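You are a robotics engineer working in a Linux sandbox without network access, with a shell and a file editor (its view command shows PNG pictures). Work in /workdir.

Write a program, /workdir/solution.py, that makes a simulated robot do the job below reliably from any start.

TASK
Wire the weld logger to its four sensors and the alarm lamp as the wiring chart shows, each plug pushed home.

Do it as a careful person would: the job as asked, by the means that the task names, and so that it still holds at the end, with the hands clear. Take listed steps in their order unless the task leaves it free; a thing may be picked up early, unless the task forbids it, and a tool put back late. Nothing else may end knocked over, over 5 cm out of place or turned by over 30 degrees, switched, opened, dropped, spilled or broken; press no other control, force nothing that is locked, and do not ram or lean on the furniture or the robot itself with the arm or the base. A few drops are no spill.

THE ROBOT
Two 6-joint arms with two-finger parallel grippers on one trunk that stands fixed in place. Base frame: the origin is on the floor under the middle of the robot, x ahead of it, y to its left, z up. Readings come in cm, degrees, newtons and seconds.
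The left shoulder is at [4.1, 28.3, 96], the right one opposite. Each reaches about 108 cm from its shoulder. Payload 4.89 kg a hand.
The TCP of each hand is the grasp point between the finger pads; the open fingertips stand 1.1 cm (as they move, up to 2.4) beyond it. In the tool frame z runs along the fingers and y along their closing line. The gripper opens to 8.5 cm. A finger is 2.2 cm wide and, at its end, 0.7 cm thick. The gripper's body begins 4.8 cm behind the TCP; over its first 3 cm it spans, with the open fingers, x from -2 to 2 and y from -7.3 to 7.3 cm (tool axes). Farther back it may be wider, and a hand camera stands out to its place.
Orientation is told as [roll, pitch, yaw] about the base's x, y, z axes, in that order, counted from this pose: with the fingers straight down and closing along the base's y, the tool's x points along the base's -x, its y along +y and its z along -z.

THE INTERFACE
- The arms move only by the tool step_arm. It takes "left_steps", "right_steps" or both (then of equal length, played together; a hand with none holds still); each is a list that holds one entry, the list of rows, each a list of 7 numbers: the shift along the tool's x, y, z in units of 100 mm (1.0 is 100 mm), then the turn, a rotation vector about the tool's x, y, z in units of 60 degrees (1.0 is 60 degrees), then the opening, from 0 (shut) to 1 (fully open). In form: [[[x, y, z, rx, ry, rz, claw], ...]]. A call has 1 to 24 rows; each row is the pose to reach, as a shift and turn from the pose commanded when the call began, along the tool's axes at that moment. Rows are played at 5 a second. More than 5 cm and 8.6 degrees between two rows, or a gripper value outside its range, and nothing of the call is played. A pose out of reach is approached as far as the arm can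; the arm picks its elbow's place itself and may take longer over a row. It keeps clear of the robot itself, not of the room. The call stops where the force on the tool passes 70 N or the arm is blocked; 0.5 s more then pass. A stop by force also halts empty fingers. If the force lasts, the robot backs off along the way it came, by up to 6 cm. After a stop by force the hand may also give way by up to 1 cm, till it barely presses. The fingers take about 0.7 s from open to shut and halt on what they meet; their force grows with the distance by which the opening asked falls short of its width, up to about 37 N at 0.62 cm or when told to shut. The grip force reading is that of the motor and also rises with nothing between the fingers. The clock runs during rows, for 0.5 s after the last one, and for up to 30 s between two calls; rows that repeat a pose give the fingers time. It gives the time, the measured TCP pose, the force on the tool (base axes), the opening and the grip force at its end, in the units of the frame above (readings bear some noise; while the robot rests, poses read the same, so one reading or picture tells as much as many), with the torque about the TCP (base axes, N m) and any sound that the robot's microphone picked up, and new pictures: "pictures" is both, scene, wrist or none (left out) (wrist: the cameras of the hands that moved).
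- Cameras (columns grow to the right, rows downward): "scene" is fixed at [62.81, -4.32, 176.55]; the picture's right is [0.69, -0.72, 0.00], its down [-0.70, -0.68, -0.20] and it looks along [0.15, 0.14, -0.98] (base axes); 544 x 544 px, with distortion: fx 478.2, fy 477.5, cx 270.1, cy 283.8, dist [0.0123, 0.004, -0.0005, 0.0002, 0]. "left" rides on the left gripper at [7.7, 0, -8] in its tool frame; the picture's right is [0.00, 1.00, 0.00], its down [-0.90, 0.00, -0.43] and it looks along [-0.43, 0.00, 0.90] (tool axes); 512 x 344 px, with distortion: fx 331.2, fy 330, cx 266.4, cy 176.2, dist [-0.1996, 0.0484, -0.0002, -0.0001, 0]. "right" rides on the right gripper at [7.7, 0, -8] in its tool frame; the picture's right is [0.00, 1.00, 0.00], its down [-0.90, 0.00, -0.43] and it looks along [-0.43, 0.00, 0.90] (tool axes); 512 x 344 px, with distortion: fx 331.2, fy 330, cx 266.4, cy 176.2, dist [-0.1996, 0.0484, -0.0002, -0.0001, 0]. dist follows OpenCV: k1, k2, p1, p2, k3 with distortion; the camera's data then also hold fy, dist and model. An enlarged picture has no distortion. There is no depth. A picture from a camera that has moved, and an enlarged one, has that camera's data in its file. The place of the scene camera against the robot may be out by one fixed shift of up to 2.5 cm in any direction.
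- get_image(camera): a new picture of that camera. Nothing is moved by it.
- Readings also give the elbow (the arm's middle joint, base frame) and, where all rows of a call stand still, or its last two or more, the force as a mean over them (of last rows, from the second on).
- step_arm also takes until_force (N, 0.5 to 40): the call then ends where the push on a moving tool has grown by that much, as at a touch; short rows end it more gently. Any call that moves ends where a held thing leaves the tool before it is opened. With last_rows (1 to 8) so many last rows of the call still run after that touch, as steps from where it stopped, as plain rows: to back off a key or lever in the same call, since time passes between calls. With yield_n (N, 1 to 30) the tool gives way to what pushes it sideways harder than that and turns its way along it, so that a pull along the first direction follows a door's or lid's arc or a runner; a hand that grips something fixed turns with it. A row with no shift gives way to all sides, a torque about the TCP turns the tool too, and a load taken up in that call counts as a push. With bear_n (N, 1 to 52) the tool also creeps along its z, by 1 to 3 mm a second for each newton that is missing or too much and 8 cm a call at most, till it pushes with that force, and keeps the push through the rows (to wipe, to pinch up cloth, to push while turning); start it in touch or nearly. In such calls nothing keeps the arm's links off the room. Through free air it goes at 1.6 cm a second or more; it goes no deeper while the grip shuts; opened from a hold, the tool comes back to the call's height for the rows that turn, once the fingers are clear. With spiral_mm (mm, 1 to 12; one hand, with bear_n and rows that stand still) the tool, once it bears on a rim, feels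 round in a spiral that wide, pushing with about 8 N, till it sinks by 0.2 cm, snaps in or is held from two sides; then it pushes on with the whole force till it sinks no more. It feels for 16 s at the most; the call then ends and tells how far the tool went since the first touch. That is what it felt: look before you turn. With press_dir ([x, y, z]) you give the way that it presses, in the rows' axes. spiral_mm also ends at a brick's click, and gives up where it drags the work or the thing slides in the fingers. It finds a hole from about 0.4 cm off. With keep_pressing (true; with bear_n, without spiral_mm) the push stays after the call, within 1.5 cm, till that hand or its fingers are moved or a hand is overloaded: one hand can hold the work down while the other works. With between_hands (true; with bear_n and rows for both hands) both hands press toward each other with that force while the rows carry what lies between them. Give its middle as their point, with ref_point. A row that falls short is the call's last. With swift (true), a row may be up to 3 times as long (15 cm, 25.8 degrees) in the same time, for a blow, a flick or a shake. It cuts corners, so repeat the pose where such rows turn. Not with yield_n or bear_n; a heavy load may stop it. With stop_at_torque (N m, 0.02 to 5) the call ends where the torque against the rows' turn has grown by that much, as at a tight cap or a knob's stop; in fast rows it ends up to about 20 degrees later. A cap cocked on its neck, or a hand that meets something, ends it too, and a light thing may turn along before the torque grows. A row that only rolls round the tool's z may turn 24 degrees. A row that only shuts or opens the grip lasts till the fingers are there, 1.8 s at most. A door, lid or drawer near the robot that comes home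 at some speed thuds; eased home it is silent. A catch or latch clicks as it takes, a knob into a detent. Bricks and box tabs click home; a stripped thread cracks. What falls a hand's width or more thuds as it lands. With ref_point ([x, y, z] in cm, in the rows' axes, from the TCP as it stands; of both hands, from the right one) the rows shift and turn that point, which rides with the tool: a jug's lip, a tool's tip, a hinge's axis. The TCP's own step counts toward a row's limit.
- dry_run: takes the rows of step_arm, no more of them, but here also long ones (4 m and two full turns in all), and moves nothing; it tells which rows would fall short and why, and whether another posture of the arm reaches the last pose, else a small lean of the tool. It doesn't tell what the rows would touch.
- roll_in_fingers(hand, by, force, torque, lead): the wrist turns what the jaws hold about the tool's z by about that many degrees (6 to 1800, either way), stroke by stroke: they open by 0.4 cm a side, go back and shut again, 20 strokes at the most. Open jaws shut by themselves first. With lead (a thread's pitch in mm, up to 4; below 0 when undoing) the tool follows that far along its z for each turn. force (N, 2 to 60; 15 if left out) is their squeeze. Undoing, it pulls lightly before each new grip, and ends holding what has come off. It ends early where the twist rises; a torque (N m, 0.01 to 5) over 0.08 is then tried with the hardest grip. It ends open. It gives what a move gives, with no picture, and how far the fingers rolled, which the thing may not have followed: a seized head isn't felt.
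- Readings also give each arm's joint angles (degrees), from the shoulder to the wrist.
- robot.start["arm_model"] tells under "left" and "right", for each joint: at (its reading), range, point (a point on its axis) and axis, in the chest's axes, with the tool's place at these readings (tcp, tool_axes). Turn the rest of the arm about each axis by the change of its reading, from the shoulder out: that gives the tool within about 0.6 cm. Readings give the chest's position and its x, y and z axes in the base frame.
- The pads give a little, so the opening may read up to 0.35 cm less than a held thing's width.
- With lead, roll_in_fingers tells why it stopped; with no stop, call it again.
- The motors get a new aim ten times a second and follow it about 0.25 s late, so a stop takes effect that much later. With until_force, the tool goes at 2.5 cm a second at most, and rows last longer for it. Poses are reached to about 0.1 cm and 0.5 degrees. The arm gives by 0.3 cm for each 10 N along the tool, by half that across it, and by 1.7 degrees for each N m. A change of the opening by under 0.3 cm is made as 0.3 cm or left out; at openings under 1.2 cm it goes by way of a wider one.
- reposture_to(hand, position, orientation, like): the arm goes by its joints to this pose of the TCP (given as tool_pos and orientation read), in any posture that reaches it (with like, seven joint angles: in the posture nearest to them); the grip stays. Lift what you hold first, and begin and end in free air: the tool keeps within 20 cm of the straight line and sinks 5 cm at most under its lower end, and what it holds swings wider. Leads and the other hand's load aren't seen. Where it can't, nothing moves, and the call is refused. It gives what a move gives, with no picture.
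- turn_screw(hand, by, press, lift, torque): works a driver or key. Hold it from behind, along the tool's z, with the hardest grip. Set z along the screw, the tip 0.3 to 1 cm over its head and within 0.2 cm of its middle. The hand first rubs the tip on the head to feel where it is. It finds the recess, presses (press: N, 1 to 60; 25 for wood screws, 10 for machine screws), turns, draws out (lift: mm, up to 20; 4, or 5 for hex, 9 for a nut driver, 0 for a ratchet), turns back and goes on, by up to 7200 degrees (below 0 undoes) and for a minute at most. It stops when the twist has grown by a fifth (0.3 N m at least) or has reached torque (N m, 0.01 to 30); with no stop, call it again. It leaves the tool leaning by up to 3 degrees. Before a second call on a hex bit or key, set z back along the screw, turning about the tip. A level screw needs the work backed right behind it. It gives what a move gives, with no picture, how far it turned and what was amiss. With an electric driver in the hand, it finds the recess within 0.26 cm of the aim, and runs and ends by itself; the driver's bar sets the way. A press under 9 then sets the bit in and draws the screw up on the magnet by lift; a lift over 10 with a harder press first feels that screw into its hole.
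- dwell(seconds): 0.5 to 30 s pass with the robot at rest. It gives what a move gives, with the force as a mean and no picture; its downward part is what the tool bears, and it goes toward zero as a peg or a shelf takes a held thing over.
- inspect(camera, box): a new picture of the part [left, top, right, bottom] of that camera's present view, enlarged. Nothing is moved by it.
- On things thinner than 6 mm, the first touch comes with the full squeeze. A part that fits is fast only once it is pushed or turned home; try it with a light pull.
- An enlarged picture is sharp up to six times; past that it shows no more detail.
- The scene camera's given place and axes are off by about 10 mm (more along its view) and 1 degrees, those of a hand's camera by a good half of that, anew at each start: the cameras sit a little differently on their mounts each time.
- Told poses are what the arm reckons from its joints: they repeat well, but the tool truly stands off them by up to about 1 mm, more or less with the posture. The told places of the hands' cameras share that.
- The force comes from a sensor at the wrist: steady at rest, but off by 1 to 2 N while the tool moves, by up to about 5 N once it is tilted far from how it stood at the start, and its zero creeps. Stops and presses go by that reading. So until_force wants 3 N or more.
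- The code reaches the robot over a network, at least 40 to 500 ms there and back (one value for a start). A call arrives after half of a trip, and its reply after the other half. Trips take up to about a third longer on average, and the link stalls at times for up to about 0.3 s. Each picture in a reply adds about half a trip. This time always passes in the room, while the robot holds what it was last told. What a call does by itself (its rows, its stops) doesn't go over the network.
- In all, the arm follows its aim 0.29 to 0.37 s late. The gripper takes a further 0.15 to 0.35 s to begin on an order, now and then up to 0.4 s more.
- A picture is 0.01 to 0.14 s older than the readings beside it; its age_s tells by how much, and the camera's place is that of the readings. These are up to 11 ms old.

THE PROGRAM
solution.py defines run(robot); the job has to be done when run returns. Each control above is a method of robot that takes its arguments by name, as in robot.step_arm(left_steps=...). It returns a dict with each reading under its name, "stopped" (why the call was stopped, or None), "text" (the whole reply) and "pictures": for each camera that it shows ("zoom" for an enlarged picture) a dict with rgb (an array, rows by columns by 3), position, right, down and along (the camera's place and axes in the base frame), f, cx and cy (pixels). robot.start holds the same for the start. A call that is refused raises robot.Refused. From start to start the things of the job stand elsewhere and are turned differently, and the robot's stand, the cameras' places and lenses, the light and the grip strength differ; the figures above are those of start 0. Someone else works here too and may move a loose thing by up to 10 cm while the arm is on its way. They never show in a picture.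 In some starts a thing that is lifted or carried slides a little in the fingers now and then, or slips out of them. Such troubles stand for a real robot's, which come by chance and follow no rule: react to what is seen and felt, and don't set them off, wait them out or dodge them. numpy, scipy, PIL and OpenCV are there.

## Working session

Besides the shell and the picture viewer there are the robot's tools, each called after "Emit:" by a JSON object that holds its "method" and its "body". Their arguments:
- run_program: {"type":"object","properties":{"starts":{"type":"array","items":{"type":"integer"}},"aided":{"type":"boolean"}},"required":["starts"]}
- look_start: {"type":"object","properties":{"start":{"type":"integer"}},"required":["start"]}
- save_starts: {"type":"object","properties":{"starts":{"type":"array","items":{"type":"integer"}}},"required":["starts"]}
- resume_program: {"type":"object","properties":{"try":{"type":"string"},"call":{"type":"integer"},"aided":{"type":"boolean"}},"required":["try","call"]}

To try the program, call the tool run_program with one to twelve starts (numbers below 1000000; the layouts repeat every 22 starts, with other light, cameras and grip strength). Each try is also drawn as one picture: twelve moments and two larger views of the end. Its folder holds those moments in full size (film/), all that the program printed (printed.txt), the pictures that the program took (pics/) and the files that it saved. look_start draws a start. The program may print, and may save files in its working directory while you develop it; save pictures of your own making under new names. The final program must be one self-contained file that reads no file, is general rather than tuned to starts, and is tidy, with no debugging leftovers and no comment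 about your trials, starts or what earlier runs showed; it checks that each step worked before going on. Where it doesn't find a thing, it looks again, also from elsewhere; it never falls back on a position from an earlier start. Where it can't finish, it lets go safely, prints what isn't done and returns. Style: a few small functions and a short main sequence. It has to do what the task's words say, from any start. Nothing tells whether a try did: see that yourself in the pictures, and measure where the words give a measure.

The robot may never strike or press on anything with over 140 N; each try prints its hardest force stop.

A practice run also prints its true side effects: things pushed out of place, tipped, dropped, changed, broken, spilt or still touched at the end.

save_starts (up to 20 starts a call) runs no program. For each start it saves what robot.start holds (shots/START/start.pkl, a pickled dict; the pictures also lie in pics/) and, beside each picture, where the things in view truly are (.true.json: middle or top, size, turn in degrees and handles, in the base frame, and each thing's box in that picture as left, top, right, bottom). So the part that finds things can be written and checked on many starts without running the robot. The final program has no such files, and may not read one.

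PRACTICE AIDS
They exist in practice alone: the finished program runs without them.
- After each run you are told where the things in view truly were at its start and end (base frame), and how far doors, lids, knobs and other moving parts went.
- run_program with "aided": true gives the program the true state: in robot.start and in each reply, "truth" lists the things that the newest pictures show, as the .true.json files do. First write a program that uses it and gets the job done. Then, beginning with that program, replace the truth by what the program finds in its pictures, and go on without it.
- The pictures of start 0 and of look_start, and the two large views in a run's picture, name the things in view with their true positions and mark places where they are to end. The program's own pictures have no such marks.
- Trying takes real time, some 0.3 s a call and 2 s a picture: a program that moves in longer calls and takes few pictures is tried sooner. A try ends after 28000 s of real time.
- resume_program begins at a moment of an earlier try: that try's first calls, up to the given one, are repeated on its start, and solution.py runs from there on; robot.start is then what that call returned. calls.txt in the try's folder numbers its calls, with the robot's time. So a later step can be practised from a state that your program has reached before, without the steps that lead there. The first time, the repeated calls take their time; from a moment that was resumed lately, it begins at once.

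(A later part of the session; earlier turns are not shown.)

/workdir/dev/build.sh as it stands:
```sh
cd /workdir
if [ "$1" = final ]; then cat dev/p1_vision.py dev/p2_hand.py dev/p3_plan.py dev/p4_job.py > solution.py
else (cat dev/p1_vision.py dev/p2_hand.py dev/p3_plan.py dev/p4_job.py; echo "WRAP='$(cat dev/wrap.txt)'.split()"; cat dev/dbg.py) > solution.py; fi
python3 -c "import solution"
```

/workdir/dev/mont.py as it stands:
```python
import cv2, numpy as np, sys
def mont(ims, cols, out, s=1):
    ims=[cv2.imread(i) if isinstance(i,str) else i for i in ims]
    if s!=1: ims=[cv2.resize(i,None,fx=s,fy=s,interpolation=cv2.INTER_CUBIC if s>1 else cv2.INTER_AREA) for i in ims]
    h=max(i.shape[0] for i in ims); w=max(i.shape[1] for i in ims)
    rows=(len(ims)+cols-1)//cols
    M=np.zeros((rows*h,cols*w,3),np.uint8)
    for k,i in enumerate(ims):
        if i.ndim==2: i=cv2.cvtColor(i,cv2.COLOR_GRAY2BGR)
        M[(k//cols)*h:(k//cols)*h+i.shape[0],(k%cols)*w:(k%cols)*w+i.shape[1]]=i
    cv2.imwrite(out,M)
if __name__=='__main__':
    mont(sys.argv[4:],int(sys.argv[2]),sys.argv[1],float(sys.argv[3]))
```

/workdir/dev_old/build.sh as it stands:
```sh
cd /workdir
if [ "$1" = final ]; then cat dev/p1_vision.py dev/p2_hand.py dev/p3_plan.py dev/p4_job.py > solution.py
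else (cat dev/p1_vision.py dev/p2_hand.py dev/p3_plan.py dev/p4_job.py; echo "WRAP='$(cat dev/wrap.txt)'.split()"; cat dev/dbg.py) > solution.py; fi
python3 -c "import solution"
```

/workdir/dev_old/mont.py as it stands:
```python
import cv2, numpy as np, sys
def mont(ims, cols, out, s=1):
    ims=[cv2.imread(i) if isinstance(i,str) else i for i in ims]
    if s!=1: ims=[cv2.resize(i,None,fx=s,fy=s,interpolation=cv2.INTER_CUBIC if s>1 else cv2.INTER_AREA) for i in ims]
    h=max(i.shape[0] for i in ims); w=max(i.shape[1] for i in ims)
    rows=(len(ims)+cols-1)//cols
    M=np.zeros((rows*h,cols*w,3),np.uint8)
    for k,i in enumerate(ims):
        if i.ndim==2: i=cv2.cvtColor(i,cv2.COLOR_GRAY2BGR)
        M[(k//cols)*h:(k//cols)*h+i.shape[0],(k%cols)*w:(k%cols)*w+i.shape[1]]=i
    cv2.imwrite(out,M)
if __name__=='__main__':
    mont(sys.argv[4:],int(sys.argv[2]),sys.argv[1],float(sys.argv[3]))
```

```bash
cd /workdir; cat dev/p4_job.py; cat dev/dbg.py dev/wrap.txt; cat dev/sum.py
```

```text
# ---------------------------------------------------------------- looking

# Where the two hands look from: before the row, the left hand's and the right hand's way left.
VIEWPOINTS = [(17, 21, -17), (13, 13, -25), (20, 40, -36), (13, 29, -9), (27, 21, -17)]


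class Job:
    """What is known of the bench: the row, the plugs that are home, and the holds tried."""

    def __init__(self, robot):
        self.hands = left, right = Hand(robot, "left"), Hand(robot, "right")
        left.other, right.other = right, left
        self.row, self.home, self.tried, self.views = None, {}, [], []

    def open_sockets(self, colour):
        return [name for lead, *ends in CHART for name in ends if lead == colour and name not in self.home]

    def seated_plug(self, name):
        return Plug(self.home[name], self.row.socket(name) - NOSE * self.row.inward, self.row.inward, 1)

    def parked(self, hand):
        return (58.0, 42.0 * hand.sign + (self.row.middle[1] if self.row else 0), 104.0), np.zeros(3)

    def move_alone(self, hand, place, angles):
        """Bring an open hand to a pose, and the other one out of its way."""
        hand.opening = hand.other.opening = FULL_OPENING
        parked = self.parked(hand.other)
        away = np.linalg.norm(hand.other.place - parked[0])
        if away > 1 and np.linalg.norm(hand.other.place - place) < 12:
            hand.other.move(parked, settle=0)
        hand.move((place, angles), settle=2, other_to=parked if away > 1 else None)


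def find_row(job):
    """Find the sockets, and learn from them how each hand's camera truly sits."""
    pictures = []
    for x, y in ((72, 19), (76, 26), (68, 16)):
        job.hands[0].move(((x, y - 4, 90), (0, 22, 0)), settle=2, other_to=((x, -y - 4, 90), (0, 22, 0)))
        pictures += [(hand.side, hand.view().picture) for hand in job.hands]
        score, job.row = guess_row([View(picture) for _, picture in pictures[-2:]])
        if score > 0.35:
            break
    for hand in job.hands:
        for before, left, z, yaw, tilt in ((9, 24, 85, 0, 22), (7, 24, 87, 40, 15), (6, 15, 86, 0, 3),
                                           (8, 12, 87, -40, 18), (10, 4, 85, 0, 28)):
            place = job.row.point(before, left * hand.sign + 2, z)
            job.move_alone(hand, place, (job.row.yaw + yaw * hand.sign, tilt, 0))
            pictures.append((hand.side, hand.view().picture))
    mounts = {hand.side: hand.mount for hand in job.hands}
    for reach in (1.8, 0.5):
        job.row, mounts, misses = adjust(pictures, job.row, mounts, reach)
    for hand in job.hands:
        hand.mount = mounts[hand.side]
    return (misses < 0.1).sum() >= 25


def loose_plugs(job, view):
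    """The plugs in a view that lie on the bench and still have a socket to go to."""
    plugs = []
    for colour, _, _ in CHART:
        seated = [job.seated_plug(name).centre for name, lead in job.home.items() if lead == colour]
        for plug in find_plugs(view, colour, job.row) if len(seated) < 2 else ():
            sight = unit(plug.centre - view.origin)
            if all(np.linalg.norm(np.cross(centre - view.origin, sight)) > 1.5 for centre in seated):
                plugs.append(plug)
    return plugs


def bench_view(job, hand):
    """A view from above the bench; the first one tells what hue the bench has in this camera."""
    view = hand.view()
    if hand.bench_hue is None:
        spots = grid(np.arange(8, 26, 0.5), np.arange(-15, 15, 0.5) + 19 * hand.sign)
        points = job.row.point(spots[:, :1], spots[:, 1:], BENCH_Z)
        hue = [np.median(view.sample(name, points)) for name in ("redness", "blueness")]
        view.bench_hue = hand.bench_hue = np.array(hue)
    return view


def survey(job, viewpoints):
    """Look over the bench with both hands: the loose plugs, each with the view that shows it best."""
    left, right = job.hands
    left.opening = right.opening = FULL_OPENING
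    shown, job.views, angles = {}, [], (job.row.yaw, -4, 0)
    for before, *lefts in viewpoints:
        stops = [(job.row.point(before, aside, 103), angles) for aside in lefts]
        left.move(stops[0], settle=2, other_to=stops[1])
        job.views += [bench_view(job, hand) for hand in job.hands]
        for view in job.views[-2:]:
            for plug in loose_plugs(job, view):
                aside = abs((plug.centre - view.origin) @ job.row.left)
                plug = plug._replace(score=plug.score - aside / 300)
                shown[plug.score] = plug, view
        plugs = []
        for colour, _, _ in CHART:
            own = distinct(plug for plug, _ in shown.values() if plug.colour == colour)
            plugs += own[:len(job.open_sockets(colour))]
        if sum(plug.score > 0.28 for plug in plugs) + len(job.home) == len(SOCKETS):
            break
    return [shown[plug.score] for plug in plugs]


def look_at_seats(job):
    """Strike off the plugs that have left their sockets; those that sit unlike the rest."""
    row, offsets = job.row, {}
    for hand, left, names in ((job.hands[0], 32, ("CURRENT", "VOLTAGE")), (job.hands[0], 12, ("GAS FLOW", "A")),
                              (job.hands[1], -2, "BCDE"), (job.hands[1], -22, ("WIRE SPEED", "ALARM"))):
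        job.move_alone(hand, row.point(5, left, 89), (row.yaw, 8, 0))
        for name in names:
            plug = job.seated_plug(name)
            view = hand.enlarged(plug.centre)
            seen = fit_outline(view, plug, np.array([-row.inward, row.left, UP]), (0.6, 0.2, 0, 0), (25, 9, 1, 1))
            barrel = seen.centre + 0.5 * UP + np.linspace(-1.3, 0.7, 9)[:, None] * row.inward
            if view.sample(plug.colour.replace("white", "grey"), barrel).mean() < 0.3:
                del job.home[name]
            else:
                offsets[hand, name] = seen.centre - plug.centre
    usual = np.median(list(offsets.values()) or [0], 0)
    return [seat for seat, offset in offsets.items() if np.linalg.norm(offset - usual) > 0.14]


# ---------------------------------------------------------------- choosing

def socket_costs(job, plug, loose):
    """A cost for each socket that the plug may go to: its lead would hang over what lies before it."""
    row = job.row
    before, left, _ = row.local(np.reshape([other.centre for other in loose], (-1, 3)))
    mates = [row.local(other.centre)[0] for other in loose if other.colour == plug.colour]
    nearer = bool(mates) and row.local(plug.centre)[0] < mates[0]
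    costs = {}
    for name in job.open_sockets(plug.colour):
        beneath = (1.2 * ramp(before, 16, 8) + 4 * ramp(before, 9, 6)) * ramp(abs(left - SOCKETS[name]), 11, 7)
        costs[name] = beneath.sum() + 0.5 * (bool(mates) and nearer == (len(name) == 1))
    return costs


def repeat_cost(job, hold):
    """Holds like those that have failed at this spot cost more."""
    return sum(1 + (old.width == hold.width) + 2 * (np.linalg.norm(old.place - hold.place) < 0.4)
               for old in job.tried if old.plug.colour == hold.plug.colour
               and np.linalg.norm(old.plug.centre - hold.plug.centre) < 1.2)


def best_hold(job, hands, plug, view, loose):
    """The cheapest way to move this plug on, or None."""
    loose = [other for other in loose if axis_gap(other, plug) > 1.0]
    seated = [job.seated_plug(name) for name in job.home]
    leads = [p._replace(centre=p.centre - 3 * p.axis) for p in seated]
    others = np.reshape([plug_spine(other) for other in loose + seated + leads], (-1, 3))
    sockets = socket_costs(job, plug, loose)
    sockets = {name: cost - min(sockets.values()) for name, cost in sockets.items()}
    holds = [hold._replace(cost=hold.cost + repeat_cost(job, hold) + 6 * ramp(plug.score, 0.35, 0.15))
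             for hand in hands for hold in (*side_holds(hand, view, job.row, plug, others, sockets),
                                            *end_holds(hand, view, job.row, plug, others))]
    return min((hold for hold in holds if hold.cost < np.inf), key=lambda hold: hold.cost, default=None)


def choose(job, sightings):
    """The hold to try next: plugs near the devices or the bench's edge go first."""
    def urgency(hold):
        before = job.row.local(hold.plug.centre)[0]
        hung_over = min(socket_costs(job, hold.plug, loose).values()) if hold.target else 0
        at_edge = ramp(before, BENCH_DEPTH - 5, BENCH_DEPTH - 2)
        return hold.cost + hung_over + min(before, 20) / 5 - 3 * at_edge

    loose = [plug for plug, _ in sightings]
    holds = [best_hold(job, job.hands, plug, view, loose) for plug, view in sightings]
    return min(filter(None, holds), key=urgency, default=None)


def look_closely(job, hold, loose):
    """Look at the plug from just above, and plan the hold anew from that picture."""
    hand, plug = hold.hand, hold.plug
    for tilt in (0, 10, 20):
        angles = np.array([hold.angles[0], tilt, hold.angles[2] / 2])
        place = plug.centre - tool_axes(angles) @ (2, 0, 16)
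        if hand.reach_to_spare(place, angles) > 0:
            break
    job.move_alone(hand, place, angles)
    view = hand.view()
    seen = loose_plugs(job, view)
    near = [p for p in seen if p.colour == plug.colour and np.linalg.norm(p.centre - plug.centre) < 3]
    if not near:
        return None
    plug = min(near, key=lambda p: np.linalg.norm(p.centre - plug.centre) - 2 * p.score)
    others = [p for p in seen if p.score > 0.5 and view.sees(p.centre, 20)]
    others += [p for p in loose if all(axis_gap(p, q) > 1.0 for q in others + [hold.plug])]
    return best_hold(job, [hand], plug, view, others)


def free_spot(job, hold):
    """The shift to the nearest spot with room all round, from where the plug can be plugged in."""
    row, plug = job.row, hold.plug
    spots = grid(np.arange(7.5, BENCH_DEPTH - 4, 0.7), np.arange(-24, 24.1, 0.7) + row.local(plug.centre)[1])
    shifts = row.point(spots[:, :1], spots[:, 1:], plug.centre[2]) - plug.centre
    cost = 0.12 * np.linalg.norm(shifts, axis=1) + 0.1 * abs(shifts @ plug.axis)
    for weight, along, across in ((8, (-2.8, 3), (-1, 1)), (10, (-1.8, 1.2), (-2.2, 2.2)), (3, (-4, 4), (-3, 3))):
        points = patch(plug, along, across) + shifts[:, None]
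        cost += weight * np.max([view.sample("clutter", points) for view in job.views], 0).mean(1)
    for name in job.home:
        cost += 3 * ramp(spots[:, 0], 13, 8) * ramp(abs(spots[:, 1] - SOCKETS[name]), 7, 3)
    sockets = dict.fromkeys(job.open_sockets(plug.colour), 0)
    takers = [hand for hand in job.hands if best_socket(hand, row, sockets, TILT)[1]]
    for shift in shifts[cost.argsort()]:
        above, angles = plug.centre + shift + 6 * UP, (yaw_of(plug.axis), TILT, 0)
        if (hold.hand.reach_to_spare(hold.place + shift + 4 * UP, hold.angles) > 0
                and any(hand.reach_to_spare(above, angles) > 1.5 for hand in takers)):
            return shift
    return np.zeros(3)


# ---------------------------------------------------------------- handling

def has_plug(hand):
    return hand.width > 0.7


def let_go(hand, back=np.zeros(3)):
    hand.grip(hand.width + 1)
    hand.shift(3 * UP + 0.15 * back, (91 - hand.place[2]) * UP + back, step=2.2, settle=0)


def take(hold):
    """Come down on the plug and grip it: the hold as it came to be, or None."""
    hand, fingers = hold.hand, tool_axes(hold.angles)[:, 2]
    way = unit(fingers - hold.plug.axis * (fingers @ hold.plug.axis))
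    hand.opening = hold.opening
    hand.move((hold.place - 10 * way, hold.angles), (hold.place - 6 * way, hold.angles), step=2.5)
    if hand.move((hold.place - 1.6 * way, hold.angles), step=0.7, settle=2, until_force=4.5):
        hand.move((hold.place, hold.angles), step=0.2, until_force=3.5)
    if (hold.place - hand.place) @ way < 0.7:
        hand.grip(0)
        if abs(hand.width - hold.width) < 0.1 * hold.width:
            return hold._replace(place=hand.place)
        hand.grip(hold.opening)
    hand.shift(-4 * way, -14 * way, step=2, settle=0)
    return None


def carry(job, hand, place, angles, height):
    """Take a plug over the leads and clear of the devices; False if it snags or slips out."""
    def clear_of_row(point):
        return np.r_[(point - job.row.inward * max(8 - job.row.local(point)[0], 0))[:2], BENCH_Z + height]

    stops = (clear_of_row(hand.place), hand.angles), (clear_of_row(place), angles), (place, angles)
    return hand.move(*stops, step=3, settle=2, until_force=5.5) and has_plug(hand)


def lay_down(job, hold, shift):
    """Put the held plug down as it lay, by `shift` from where it was taken."""
    hand, place = hold.hand, hold.place + shift
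    if has_plug(hand):
        carry(job, hand, place + 1.5 * UP, hold.angles, max(6.5, hand.place[2] - BENCH_Z))
    if has_plug(hand):
        hand.shift((place[2] - hand.place[2]) * UP, step=0.3, until_force=3.5)
    let_go(hand)


def seen_in_hand(hand, guess, face):
    """The plug as it truly lies in the fingers; a tip that rests on the face tells its distance."""
    view = hand.enlarged(guess.centre)
    sight, across = unit(guess.centre - view.origin), hand.axes[:, 1]
    directions = np.array([np.cross(sight, across), sight, across])
    seen = fit_outline(view, guess, directions, (1.6, 1.5, 0.15, 24), (33, 11, 3, 13))
    gap = (face - seen.centre - TIP * seen.axis) @ guess.axis
    return seen._replace(centre=seen.centre + sight * gap / (sight @ guess.axis) * (abs(gap) < 0.4))


def push_home(hand, row, place, angles):
    """Push the held plug straight in, firmly; True if it snaps home."""
    hand.heard = ""
    hand.move((place + 1.5 * row.inward, angles), step=0.16, settle=0, until_force=22)
    return "snap" in hand.heard and has_plug(hand)


def is_fast(hand, row):
    """Try the plug with a light pull; one that isn't home comes away."""
    return not hand.shift(-1.5 * row.inward, step=0.15, until_force=4.5) and has_plug(hand)


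def plug_in(job, hold, held):
    """Bring the plug, held just before its socket, home; after a miss, see how it lies and aim anew."""
    hand, row, socket = hold.hand, job.row, job.row.socket(hold.target)
    tilt, missed = hold.angles[1], False
    for _ in range(4):
        guess = hold.plug._replace(centre=hand.place + hand.axes @ held, axis=row.inward)
        seen = seen_in_hand(hand, guess, socket)
        if missed and is_fast(hand, row):
            return True
        off = seen.centre + TIP * seen.axis - guess.centre - TIP * guess.axis
        rise = np.degrees(np.arcsin(seen.axis[2]))
        if missed or abs(off[2]) > 0.25 or abs(rise) > 4 or np.linalg.norm(off) > 0.7:
            held, tilt = held + (seen.centre - guess.centre) @ hand.axes * (1, 0, 1), tilt - rise
        place, angles = seat_pose(row, hold.target, held, np.clip(tilt, -2, 35))
        if seen.score < 0.45 or not has_plug(hand) or not -8 < tilt < 40:
            return False
        hand.move((place - 1.7 * row.inward, angles), step=0.4, settle=2)
        if push_home(hand, row, place, angles):
            return True
        missed = True
    return is_fast(hand, row)


def wire(job, hold):
    """Take the held plug to its socket and plug it in, or else lay it down again."""
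    hand, row = hold.hand, job.row
    held = (hold.plug.centre - hold.place) @ tool_axes(hold.angles) * (1, 0, 1)
    place, angles = seat_pose(row, hold.target, held, hold.angles[1])
    if not carry(job, hand, place - 2.6 * row.inward, angles, 9.5):
        lay_down(job, hold, 0)
    elif plug_in(job, hold, held):
        job.home[hold.target] = hold.plug.colour
        let_go(hand, -4 * row.inward)
    else:
        lay_down(job, hold, free_spot(job, hold))


def press_again(job, hand, name):
    """Grip a plug that stands out of its socket, and push it home."""
    plug, row = job.seated_plug(name), job.row
    place, angles = seat_pose(row, name, np.array([-0.2, 0, 1.9]), TILT)
    job.move_alone(hand, place + 12 * UP, angles)
    if take(Hold(0, hand, plug, place - 0.3 * row.inward, angles, 2.7, 2 * RADIUS, name)):
        push_home(hand, row, place, angles)
        let_go(hand, -4 * row.inward)


def advance(job):
    """Find a loose plug and plug it in, or else move it to where it can be taken well."""
    for viewpoints in (VIEWPOINTS[:2], VIEWPOINTS[2:]):
        sightings = survey(job, viewpoints)
        if rough := choose(job, sightings):
            break
    else:
        return
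    hold = look_closely(job, rough, [plug for plug, _ in sightings])
    job.tried.append(hold or rough)
    if hold and (hold := take(hold)):
        if hold.target:
            wire(job, hold)
        else:
            lay_down(job, hold, free_spot(job, hold))


def run(robot):
    job, checks = Job(robot), 0
    for _ in range(26 if find_row(job) else 0):
        if len(job.home) < len(SOCKETS):
            advance(job)
            continue
        standing_out, checks = look_at_seats(job), checks + 1
        if len(job.home) == len(SOCKETS) and (not standing_out or checks > 2):
            break
        for hand, name in standing_out:
            press_again(job, hand, name)
    left, right = job.hands
    left.move(job.parked(left), other_to=job.parked(right))
    for name in SOCKETS:
        if name not in job.home:
            print("Not done: no plug is home in", name)


# ---- development only
import pickle, time, sys
np.set_printoptions(precision=2, suppress=True, linewidth=200)
SNAP = False; T = [0]; REC = []; CUR = ['']; NC = [0]; LINES = []
def _say(*a):
    LINES.append(' '.join(str(x) for x in a))
def _fmt(x):
    if isinstance(x, Hold): return f"Hold({'end' if x.width>3 else 'side' if x.width>1 else 'lead'} {x.hand.side[0]} {x.plug.colour} {x.plug.centre[:2].round(1)} sc{x.plug.score:.2f} ang{x.angles.round(0)} w{x.opening:.1f} s{(x.place-x.plug.centre)@x.plug.axis:.1f} z{x.place[2]:.2f} -> {x.target} c{x.cost:.1f})"
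    if isinstance(x, Plug): return f"{x.colour[0]}({x.centre[0]:.1f},{x.centre[1]:.1f},{x.centre[2]:.1f},{yaw_of(x.axis):.0f},{x.score:.2f})"
    if isinstance(x, (View, Hand)): return ''
    if isinstance(x, (list, tuple)): return ' '.join(_fmt(y) for y in x)
    if isinstance(x, float): return '%.2f' % x
    return str(x)
def _wrap(name):
    if name not in globals(): return
    f = globals()[name]
    def g(*a, **k):
        old = CUR[0]; CUR[0] = name; t = time.process_time()
        r = f(*a, **k); CUR[0] = old
        _say(f"[{NC[0]} t{T[0]:.0f}] {name}: {_fmt(r)}" + (f" cpu{time.process_time()-t:.0f}" if time.process_time()-t > 3 else ''))
        if name == 'take' and r is None: _say('   width', [e['r'].get(a[0].hand.side+'_width') for e in REC[-4:]], 'z', [e['r'].get(a[0].hand.side+'_tool_pos')[2] for e in REC[-4:]])
        if name == 'look_at_seats': _say(list(a[0].home))
        if name == 'find_row': _say(a[0].row.pose, [h.mount for h in a[0].hands])
        if name in ('take', 'plug_in') and SNAP: a[-1].hand.view()
        return r
    globals()[name] = g
for _n in WRAP: _wrap(_n)
class _Spy:
    def __init__(s, robot): s._r = robot; s.start = robot.start; s.Refused = robot.Refused
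    def __getattr__(s, n):
        f = getattr(s._r, n)
        def g(**k):
            NC[0] += 1
            r = f(**k)
            T[0] = r.get('t', T[0])
            heard = [l for l in r['text'].splitlines() if 'heard' in l]
            side = 'left' if 'left_steps' in k else 'right'
            if r.get('stopped') or heard: _say(f"   [{NC[0]}] {CUR[0]} {n} stop={str(r.get('stopped'))[11:75]} {heard} p={r.get(side+'_tool_pos')} f={r.get(side+'_force')} w={r.get(side+'_width')}")
            REC.append(dict(n=NC[0], fn=CUR[0], call=n, side=k.get('camera', side), opts={a: b for a, b in k.items() if 'steps' not in a}, r=r))
            return r
        return g
_run = run; JOBS = []
_init = Job.__init__
def _i(s, robot): _init(s, robot); JOBS.append(s)
Job.__init__ = _i
def run(robot):
    try: _run(_Spy(robot))
    finally:
        j = JOBS[0]
        open('log.txt', 'w').write('\n'.join(LINES) + '\n')
        pickle.dump(dict(rec=REC, start=robot.start, row=j.row.pose if j.row else None, mounts={h.side: h.mount for h in j.hands}, hues={h.side: h.bench_hue for h in j.hands}), open('rec.pkl', 'wb'))
        print('home', len(j.home), 'calls', NC[0])

_fit = fit_outline
def fit_outline(*a):
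    r = _fit(*a); g = a[1]
    _say('   outline tip', r.centre + TIP * r.axis - g.centre - TIP * g.axis, 'rise %.1f sc %.2f' % (np.degrees(np.arcsin(r.axis[2])), r.score))
    return r
find_row survey choose look_closely take carry free_spot lay_down is_fast plug_in look_at_seats press_again
import sys,re
for run in sys.argv[1:]:
    print('=====',run)
    L=open(f'/workdir/runs/{run}/log.txt').read().splitlines()
    full='-f' in sys.argv
    for l in L:
        if 'carry: True' in l or ' choose:' in l or 'free_spot' in l and False: continue
        if 'survey:' in l:
            ps=re.findall(r'(\w)\(([-\d.]+),([-\d.]+),[\d.]+,([-\d]+),([\d.]+)\)',l)
            print(l.split('survey')[0]+' '.join(f'{c}{float(x):.0f},{float(y):.0f}'+(f'?{s[1:]}' if float(s)<.3 else '') for c,x,y,a,s in ps)); continue
        if 'take: Hold' in l: continue
        if "heard: snap" in l or 'lay_down: None' in l or 'plug_in: True' in l: continue
        m=re.search(r'outline tip \[\s*(\S+)\s+(\S+)\s+([^\s\]]+)\s*\] rise (\S+) sc (\S+)',l)
        if m and 'seats' not in l and abs(float(m[3]))<.25 and abs(float(m[4]))<4 and float(m[5])>.55 and abs(float(m[3]))+abs(float(m[4]))>0: continue
        l=re.sub(r'stop=row (\d+) \(\w+ hand\): the force on the tool changed[^\[]*',r'F\1 ',l).replace('step_arm ','').replace('look_closely: Hold','  ')
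        print(l[:170])
```

```bash
cd /workdir; sh dev/build.sh; ls runs
```

```text
002_start1
004_start0
005_start0
005_start11
005_start17
005_start19
005_start20
005_start4
006_start0
007_start0
008_start0
008_start4
009_start0
010_start4
011_start0
011_start4
012_start0
013_start0
```

Emit:
{"method": "run_program", "body": {"starts": [4,33,40]}}

```text
start 4: the program ran to its end; ended at 618 s after 216 calls; force stops 0; side effects: none; picture: runs/014_start4/film.png
truly, at the start (base frame, cm): red lead middle [69.2, 19.7, 74.3]; red plug middle [66.8, 3.3, 74.7], turned 80.0 degrees; red plug middle [70.8, 3.2, 74.7], turned 162.0 degrees; blue lead middle [83.6, 8.1, 74.4]; blue plug middle [77.4, -6.3, 74.7], turned -1.0 degrees; blue plug middle [81.2, -8.9, 74.7], turned -16.0 degrees; green lead middle [86.0, 18.6, 74.4]; green plug middle [83.4, 1.9, 74.7], turned 175.0 degrees; green plug middle [89.7, 2.3, 74.7], turned 169.0 degrees; yellow lead middle [78.0, -44.2, 74.5]; yellow plug middle [69.3, -30.2, 74.7], turned -144.0 degrees; yellow plug middle [74.3, -28.4, 74.7], turned -162.0 degrees; white lead middle [85.4, -36.7, 74.3]; white plug middle [79.1, -21.5, 74.7], turned -163.0 degrees; white plug middle [83.2, -20.1, 74.7], turned 30.0 degrees
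truly, at the end (base frame, cm): red lead middle [78.0, 5.9, 75.7]; red plug middle [89.2, 22.0, 77.6], turned -95.0 degrees; red plug middle [89.2, -10.5, 77.6], turned -107.0 degrees; blue lead middle [78.3, -2.3, 75.7]; blue plug middle [89.2, 12.5, 77.6], turned 96.0 degrees; blue plug middle [89.2, -18.5, 77.6], turned 92.0 degrees; green lead middle [75.0, 1.5, 75.1]; green plug middle [89.2, 3.0, 77.6], turned -109.0 degrees; green plug middle [89.2, -6.5, 77.6], turned -93.0 degrees; yellow lead middle [79.7, -34.9, 75.7]; yellow plug middle [89.2, -22.5, 77.5], turned -111.0 degrees; yellow plug middle [89.2, -32.0, 77.6], turned 88.0 degrees; white lead middle [81.8, -33.8, 75.7]; white plug middle [89.2, -14.5, 77.6], turned -91.0 degrees; white plug middle [89.2, -41.5, 77.6], turned -95.0 degrees
home 10 calls 216

start 33: the program ran to its end; ended at 693 s after 423 calls; force stops 0; side effects: wm red lead a on the floor; wm red lead b on the floor; picture: runs/014_start33/film.png
truly, at the start (base frame, cm): red lead middle [63.8, 21.8, 73.0]; red plug middle [65.9, 5.6, 74.8], turned -160.0 degrees; red plug middle [70.2, 6.9, 74.7], turned -161.0 degrees; blue lead middle [61.2, 9.7, 70.2]; blue plug middle [67.5, -3.4, 74.8], turned 26.0 degrees; blue plug middle [70.8, -1.1, 74.9], turned 172.0 degrees; green lead middle [81.3, 5.1, 74.3]; green plug middle [77.5, -11.1, 74.7], turned 33.0 degrees; green plug middle [81.5, -11.6, 74.7], turned 9.0 degrees; yellow lead middle [71.9, -46.2, 74.3]; yellow plug middle [72.2, -29.6, 74.7], turned 2.0 degrees; yellow plug middle [76.2, -30.2, 74.7], turned 57.0 degrees; white lead middle [80.2, -37.8, 74.3]; white plug middle [81.2, -21.3, 74.7], turned 25.0 degrees; white plug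 middle [85.1, -22.0, 74.7], turned 6.0 degrees
truly, at the end (base frame, cm): red lead middle [77.7, 9.0, 0.6]; red plug middle [55.5, 16.1, 0.8], turned -110.0 degrees; blue lead middle [76.3, -2.8, 76.4]; blue plug middle [89.2, -18.4, 77.6], turned -90.0 degrees; blue plug middle [89.2, 12.5, 77.6], turned -89.0 degrees; green lead middle [73.5, -2.6, 75.5]; green plug middle [89.2, 3.0, 77.6], turned 94.0 degrees; green plug middle [89.2, -6.5, 77.6], turned -91.0 degrees; yellow lead middle [73.1, -28.3, 75.3]; yellow plug middle [89.2, -22.5, 77.6], turned 79.0 degrees; yellow plug middle [89.2, -32.0, 77.6], turned -85.0 degrees; white lead middle [78.2, -26.8, 76.3]; white plug middle [89.2, -41.5, 77.6], turned -89.0 degrees; white plug middle [89.2, -14.5, 77.6], turned -87.0 degrees
Not done: no plug is home in CURRENT
Not done: no plug is home in B
home 8 calls 423

start 40: the program crashed; ended at 499 s after 244 calls; force stops 0; side effects: none; picture: runs/014_start40/film.png
truly, at the start (base frame, cm): red lead middle [67.7, 14.9, 74.3]; red plug middle [68.6, -1.9, 74.7], turned 162.0 degrees; red plug middle [72.4, -0.6, 74.7], turned -167.0 degrees; blue lead middle [71.1, 23.1, 74.3]; blue plug middle [69.4, 6.6, 74.7], turned 16.0 degrees; blue plug middle [73.3, 6.7, 74.7], turned 43.0 degrees; green lead middle [80.5, 22.4, 74.3]; green plug middle [77.5, 6.1, 74.7], turned 36.0 degrees; green plug middle [81.4, 5.8, 74.7], turned 12.0 degrees; yellow lead middle [63.0, -29.9, 74.3]; yellow plug middle [62.9, -13.3, 74.7], turned 3.0 degrees; yellow plug middle [66.9, -13.8, 74.7], turned 58.0 degrees; white lead middle [80.7, -36.2, 74.3]; white plug middle [80.8, -19.6, 74.7], turned 28.0 degrees; white plug middle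 [84.7, -20.1, 74.7], turned 9.0 degrees
truly, at the end (base frame, cm): red lead middle [70.2, 16.8, 75.4]; red plug middle [84.2, -0.5, 77.6], turned -94.0 degrees; red plug middle [84.2, 32.0, 77.6], turned -101.0 degrees; blue lead middle [69.9, 6.9, 75.6]; blue plug middle [84.2, -8.5, 77.6], turned 89.0 degrees; blue plug middle [84.2, 22.5, 77.6], turned -100.0 degrees; green lead middle [73.5, 13.8, 74.8]; green plug middle [84.2, 3.5, 77.6], turned -92.0 degrees; green plug middle [84.6, 2.9, 74.7], turned 84.0 degrees; yellow lead middle [68.1, -19.1, 75.2]; yellow plug middle [84.2, -12.5, 77.5], turned -56.0 degrees; yellow plug middle [84.2, -22.0, 77.5], turned 56.0 degrees; white lead middle [72.9, -15.9, 74.9]; white plug middle [84.2, -4.5, 77.7], turned 100.0 degrees; white plug middle [84.9, -8.7, 74.7], turned -11.0 degrees; wiring chart middle [112.6, -3.1, 91.4], turned -108.0 degrees
home 8 calls 244
Traceback (most recent call last):
  File "solution.py", line 985, in run
    try: _run(_Spy(robot))
         ~~~~^^^^^^^^^^^^^
  File "solution.py", line 924, in run
    advance(job)
    ~~~~~~~^^^^^
  File "solution.py", line 913, in advance
    if hold and (hold := take(hold)):
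                         ~~~~^^^^^^
  File "solution.py", line 959, in g
    if name == 'take' and r is None: _say('   width', [e['r'].get(a[0].hand.side+'_width') for e in REC[-4:]], 'z', [e['r'].get(a[0].hand.side+'_tool_pos')[2] for e in REC[-4:]])
                                                                                                                     ~~~~~~~~~~~~~~~~~~~~~~~~~~~~~~~~~~~~~~^^^
TypeError: 'NoneType' object is not subscriptable
```

```bash
cd /workdir; python3 dev/sum.py 014_start4 014_start33 | cut -c1-200
```

```text
===== 014_start4
[23 t40] find_row: True cpu4
[ 90.87 -14.57  -0.14] [array([-0.14, -0.64,  0.05, -0.55, -0.37, -0.37]), array([-0.18,  0.24,  0.2 , -0.03,  0.38,  0.12])]
[26 t46] g83,2 g90,2 r71,3 r67,3 b81,-9 b77,-6 w83,-20 w79,-22 y69,-30 y74,-28
[28 t53]   (side l red [66.7  3.4] sc0.80 ang[-92.  12.   0.] w3.1 s-0.7 z76.51 -> CURRENT c0.0)
[41 t97] g83,2 g90,2 r72,7 b77,-6 b81,-9 w83,-20 w79,-22 y69,-30 y74,-29
[43 t104]   (side r yellow [ 74.1 -28.5] sc0.74 ang[104.  12.   0.] w3.1 s-0.7 z76.51 -> WIRE SPEED c0.0)
   outline tip [0.09 0.08 0.12] rise 4.0 sc 0.70
[56 t142] g90,2 g83,2 r72,7 b77,-6 b81,-9 w83,-20 w79,-22 y63,-30
[58 t149]   (side r white [ 83.1 -20.2] sc0.86 ang[101.  12.   0.] w3.1 s-0.7 z76.51 -> ALARM c0.0)
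[71 t191] g90,2 g83,2 r72,7 b77,-6 b81,-9 w78,-26 y63,-30
[73 t199]   (side r yellow [ 63.3 -30.4] sc0.60 ang[143.  12.   0.] w3.1 s-0.7 z76.51 -> E c0.0)
[87 t242] g90,2 g83,2 r72,7 b77,-6 b81,-9 w78,-26
[89 t248]   (end l green [89.6  2.3] sc0.79 ang[ 4. 16.  7.] w6.4 s0.9 z76.88 -> None c3.7)
[93 t260] free_spot: [-16.02  -0.86   0.  ]
[100 t279] g73,1 g82,-0 r72,7 b81,-9 b77,-8 w78,-26
[102 t286]   (side r white [ 77.9 -25.5] sc0.87 ang[105.  12.   0.] w3.1 s-0.7 z76.51 -> C c0.0)
[115 t325] g73,1 g82,-0 r72,7 b77,-8 b81,-9
[117 t332]   (side l green [81.6  0.2] sc0.79 ang[-91.  12.   0.] w2.2 s-1.2 z76.57 -> GAS FLOW c0.8)
[130 t368] g64,-0 r68,7 b74,-12 b77,-13
[132 t376]   (side r green [64.2 -0.3] sc0.68 ang[-132.   12.    0.] w3.1 s-0.7 z76.51 -> A c0.0)
[146 t419] r68,6 b75,-16 b77,-16
[148 t426]   (side r red [68.1  6.5] sc0.77 ang[-101.   12.    0.] w3.1 s-0.1 z76.51 -> B c0.3)
[161 t468] b75,-16 b77,-16
[163 t473]   (end r blue [ 77.2 -15.8] sc0.83 ang[-10.   8.   7.] w6.4 s0.9 z76.94 -> None c3.0)
[167 t485] free_spot: [-6.44  1.22  0.  ]
[174 t502] b71,-15 b75,-16
[176 t508]   (side l blue [ 75.1 -16.1] sc0.83 ang[-94.  12.   0.] w2.7 s-0.7 z76.55 -> VOLTAGE c0.2)
[189 t553] b74,-10
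[191 t559]   (side r blue [74.  -9.7] sc0.75 ang[-116.   12.    0.] w3.1 s-0.7 z76.51 -> D c0.8)
   outline tip [-0.21  0.03 -0.12] rise -8.8 sc 0.65
   outline tip [ 0.11 -0.01  0.  ] rise 0.0 sc 0.59
   outline tip [ 0.1  -0.06  0.  ] rise 0.0 sc 0.56
   outline tip [0.18 0.02 0.  ] rise 0.0 sc 0.51
   outline tip [0.24 0.05 0.  ] rise 0.0 sc 0.58
   outline tip [0.17 0.04 0.  ] rise 0.0 sc 0.56
   outline tip [0.16 0.01 0.  ] rise 0.0 sc 0.65
   outline tip [0.15 0.06 0.  ] rise 0.0 sc 0.58
   outline tip [0.1  0.08 0.  ] rise 0.0 sc 0.58
   outline tip [0.22 0.05 0.  ] rise 0.0 sc 0.51
   outline tip [0.21 0.02 0.  ] rise 0.0 sc 0.58
[215 t613] look_at_seats: 
['CURRENT', 'WIRE SPEED', 'ALARM', 'E', 'C', 'GAS FLOW', 'A', 'B', 'VOLTAGE', 'D']
===== 014_start33
[23 t33] find_row: True cpu4
[ 90.89 -14.5   -0.07] [array([ 0.36,  0.36, -0.2 , -0.29,  0.15,  0.18]), array([-0.55,  0.12,  0.21,  0.07, -0.05, -0.15])]
[26 t38] g77,-11 g81,-12 r70,7 r66,6 b67,-4 b71,-1 w81,-21 w85,-22 y72,-30 y76,-30
[28 t45]   (end l green [ 81.4 -11.5] sc0.68 ang[-6. 16.  7.] w6.4 s0.9 z76.88 -> None c3.5)
[32 t57] free_spot: [-7.81  1.21  0.  ]
[39 t73] g73,-11 g77,-11 r70,7 r66,6 b67,-4 b71,-1 w81,-21 w85,-22 y72,-30 y76,-30
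[41 t80]   (side l green [ 77.4 -11. ] sc0.78 ang[-96.  12.   0.] w3.1 s-0.7 z76.51 -> GAS FLOW c0.2)
[54 t115] g73,-8 r70,7 r66,6 b67,-4 b71,-1 w81,-22 w85,-22 y72,-30 y76,-30
[56 t121]   (side r white [ 81.  -21.4] sc0.83 ang[79. 12.  0.] w3.1 s-0.7 z76.51 -> ALARM c0.1)
   outline tip [ 0.07 -0.    0.37] rise 5.1 sc 0.68
[69 t159] g73,-8 r70,7 r66,6 b67,-3 b71,-1 w82,-29 y72,-30 y76,-30
[71 t164]   (side r white [ 82.4 -29.4] sc0.81 ang[72. 12.  0.] w3.1 s-0.7 z76.51 -> C c0.1)
[84 t200] g73,-8 r70,7 r66,5 b67,-3 b71,-1 y76,-30 y73,-29
[86 t206]   (side r green [72.8 -8.3] sc0.78 ang[-98.  12.   0.] w3.1 s-0.7 z76.51 -> A c0.0)
[99 t240] r66,6 r64,5 b70,-0 b68,-3 y76,-30 y73,-29
[101 t246]   (side r yellow [ 76.  -30.3] sc0.68 ang[82.  4.  7.] w2.2 s-0.9 z76.67 -> WIRE SPEED c1.2)
[114 t278] r66,6 r64,5 b70,-0 b68,-3 y73,-27
[116 t283]   (side r yellow [ 73.4 -27. ] sc0.47 ang[61. 12.  0.] w3.1 s-0.1 z76.51 -> E c1.6)
   outline tip [ 0.14  0.02 -1.04] rise -10.1 sc 0.48
   [124] plug_in F14 [] p=[87.79, -22.42, 80.06] f=[-1.9, -0.8, -0.7] w=1.48
   outline tip [ 0.32 -0.19  1.46] rise -7.2 sc 0.53
[126 t312] is_fast: False
   [128] plug_in F15 [] p=[87.63, -22.52, 78.14] f=[-0.7, -0.7, -0.8] w=1.48
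   outline tip [ 0.61 -0.    0.22] rise -23.3 sc 0.53
[130 t322] is_fast: False
[130 t322] plug_in: False
[130 t322] free_spot: [ 3.71 -1.6   0.  ]
[137 t339] r66,6 r64,5 b70,-0 b68,-3 y75,-24
[139 t344]   (side r yellow [ 74.7 -24.1] sc0.58 ang[69. 12.  0.] w2.7 s-0.1 z76.55 -> E c0.6)
[152 t377] r66,6 r64,5 b70,-0 b68,-3
[154 t381]   (end l red [64.2  5. ] sc0.51 ang[20.  8.  7.] w6.4 s0.9 z76.94 -> None c4.0)
   [158] take stop=row 3 (left hand): the held thing left the tool; the commanded p [] p=[64.31, 3.9, 77.75] f=[0.6, -2.1, 5.1] w=0.0
   [159] take stop= ['heard: thud, thud'] p=[64.29, 3.9, 77.74] f=[0.5, -0.5, 0.5] w=6.41
   [160] take stop= ['heard: thud, thud'] p=[62.47, 3.33, 91.43] f=[0.1, -0.1, 0.1] w=6.41
[160 t396] take: None
   width [6.41, 0.0, 6.41, 6.41] z [76.94, 77.75, 77.74, 91.43]
[166 t401] b70,1 b68,-1
[168 t405]   (end l blue [68.5 -1.2] sc0.85 ang[58.  8.  7.] w6.4 s0.9 z76.94 -> None c3.2)
[172 t416] free_spot: [-1.16 -4.4   0.  ]
[182 t433] b70,1 b67,-6
[184 t437]   (side l blue [69.5  0.8] sc0.87 ang[-21.  12.   0.] w3.1 s-1.2 z76.51 -> VOLTAGE c0.9)
[200 t476] b65,-10
[202 t480]   (side r blue [65.1 -9.6] sc0.80 ang[-67.  12.   0.] w3.1 s-1.2 z76.51 -> D c0.7)
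[218 t520] 
[227 t528] 
[233 t532] 
[242 t541] 
[248 t545] 
[257 t553] 
[263 t557] 
[272 t566] 
[278 t570] 
[287 t578] 
[293 t582] 
[302 t590] 
[308 t595] 
[317 t603] 
[323 t607] 
[332 t616] 
[338 t620] 
[347 t628] 
[353 t632] 
[362 t641] 
[368 t645] 
[377 t653] 
[383 t657] 
[392 t666] 
[398 t670] 
[407 t678] 
[413 t682] 
[422 t690] 
```

```bash
cd /workdir; python3 dev/sum.py 014_start40 | cut -c1-200; cat dev/show.py
```

```text
===== 014_start40
[23 t32] find_row: True cpu4
[85.85 -4.49 -0.06] [array([ 0.21,  0.01,  0.1 , -0.07, -0.13,  0.05]), array([-0.11, -0.05,  1.7 ,  0.09, -0.16, -0.24])]
[26 t37] g77,6 g81,6 r68,-2 r72,-0 b73,7 b69,7 w80,-20 w84,-20 y63,-13 y67,-14
[28 t43]   (side l red [72.3 -0.4] sc0.75 ang[-72.  12.   0.] w3.1 s-0.7 z76.51 -> CURRENT c0.0)
[41 t86] g81,6 g77,6 r68,3 b69,7 b73,7 w81,-20 w84,-20 y63,-13 y67,-14
[43 t91]   (end r white [ 84.5 -20. ] sc0.89 ang[-8. 16. -7.] w6.4 s0.9 z76.88 -> None c4.1)
   [47] take stop=row 1 (right hand): the held thing left the tool; the commanded  [] p=[83.51, -18.95, 77.45] f=[-0.3, 1.3, 0.6] w=0.0
[49 t107] take: None
   width [6.43, 0.0, 6.4, 6.4] z [76.84, 77.45, 77.42, 90.9]
[52 t109] g77,6 g81,6 r68,3 b69,7 b73,7 w80,-20 w85,-21 y63,-13 y67,-14
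[54 t115]   (side l blue [73.2  6.8] sc0.83 ang[-90.  12.   0.] w3.1 s-0.7 z76.51 -> VOLTAGE c0.1)
[67 t152] g77,6 g81,6 r68,3 b69,12 w81,-20 w85,-21 y67,-14 y63,-13
[69 t156]   (side r white [ 80.6 -19.5] sc0.92 ang[83.  4. -7.] w2.2 s-0.4 z76.67 -> C c1.0)
   outline tip [ 0.25  0.11 -0.28] rise 1.3 sc 0.61
[82 t195] g77,6 g81,6 r68,3 b69,12 w84,-10 y67,-14 y64,-13
[84 t200]   (end l yellow [ 66.8 -13.6] sc0.62 ang[-7.  8. -7.] w6.4 s0.9 z76.94 -> None c3.1)
[88 t211] free_spot: [ 3.87 -0.9   0.  ]
[95 t225] g77,6 g81,6 r68,3 b69,12 w84,-9 y71,-14 y64,-13
[97 t231]   (side r yellow [ 70.6 -14.4] sc0.75 ang[80. 12.  0.] w3.1 s-0.7 z76.51 -> WIRE SPEED c0.0)
[110 t265] g77,6 g81,6 r68,3 b69,12 w85,-9 y64,-12
[112 t271]   (side l green [77.4  6.2] sc0.79 ang[-94.  12.   0.] w3.1 s-0.7 z76.51 -> A c0.0)
[125 t304] g84,3?.29 r68,3 b69,12 w85,-9 y64,-12
[127 t309]   (side r yellow [ 64.5 -11.6] sc0.76 ang[73. 12.  0.] w3.1 s-0.7 z76.51 -> E c0.0)
   [130] take F10 [] p=[64.26, -12.28, 76.55] f=[-0.2, -0.7, -0.8] w=3.07
[143 t347] g84,3?.24 r68,3 b69,12 w85,-9
[145 t352]   (side r blue [69.  11.5] sc0.89 ang[-74.  12.   0.] w2.7 s-0.7 z76.55 -> D c0.2)
[161 t393] g84,3?.25 r68,3 w84,-10
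[163 t397]   (side l red [68.2  3. ] sc0.79 ang[-54.  12.   0.] w3.1 s-0.7 z76.51 -> B c0.1)
[179 t433] g84,3?.14 w84,-10
[188 t442] g84,3?.26 w84,-10
[194 t447] g84,3?.14 w84,-9
[203 t456] g84,3?.26 w84,-10
[209 t461] g84,3?.14 w84,-10
[218 t470] g84,3?.26 w84,-10
[224 t474] g84,3?.15 w84,-10
[233 t483] g84,3?.26 w84,-10
[239 t488] g84,3?.14 w85,-9
[241 t492]   (end r white [84.7 -8.6] sc0.39 ang[-11.  16.   7.] w6.4 s0.9 z76.88 -> None c21.4)
   [243] take F6 [] p=[82.43, -9.12, 80.2] f=[-0.7, 0.3, -1.4] w=6.43
[244 t499] take: None
import sys,pickle,cv2; sys.path.insert(0,'/workdir/dev')
from mont import mont
d=pickle.load(open(f'/workdir/runs/{sys.argv[1]}/rec.pkl','rb')); ims=[]
def add(e):
    for c,p in (e['r'].get('pictures') or {}).items():
        im=p['rgb'][...,::-1].copy()
        if im.shape[0]>346: im=cv2.resize(im,None,fx=346/im.shape[0],fy=346/im.shape[0],interpolation=cv2.INTER_AREA)
        cv2.putText(im,f"{e['n']} {e['fn']} {c}",(4,14),0,.5,(0,255,255),1); ims.append(im)
pics=[e for e in d['rec'] if e['r'].get('pictures')]
for a in sys.argv[2:]:
    if '-' in a:
        lo,hi=map(int,a.split('-'))
        for e in pics:
            if lo<=e['n']<=hi: add(e)
    elif a.isdigit(): add([e for e in pics if e['n']<=int(a)][-1])
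    else:
        for e in pics:
            if a in (e['fn'],e['call']): add(e)
mont(ims[:12],3 if len(ims)!=4 else 2,'/workdir/v/a.png')
```

```bash
cd /workdir; python3 dev/show.py 014_start33 25 26 83 84 98 99 151-166; cp v/a.png v/b.png; python3 dev/show.py 014_start40 25 26 43 68 69 81 82 109 110 112 124 125
```

```text
(no output)
```

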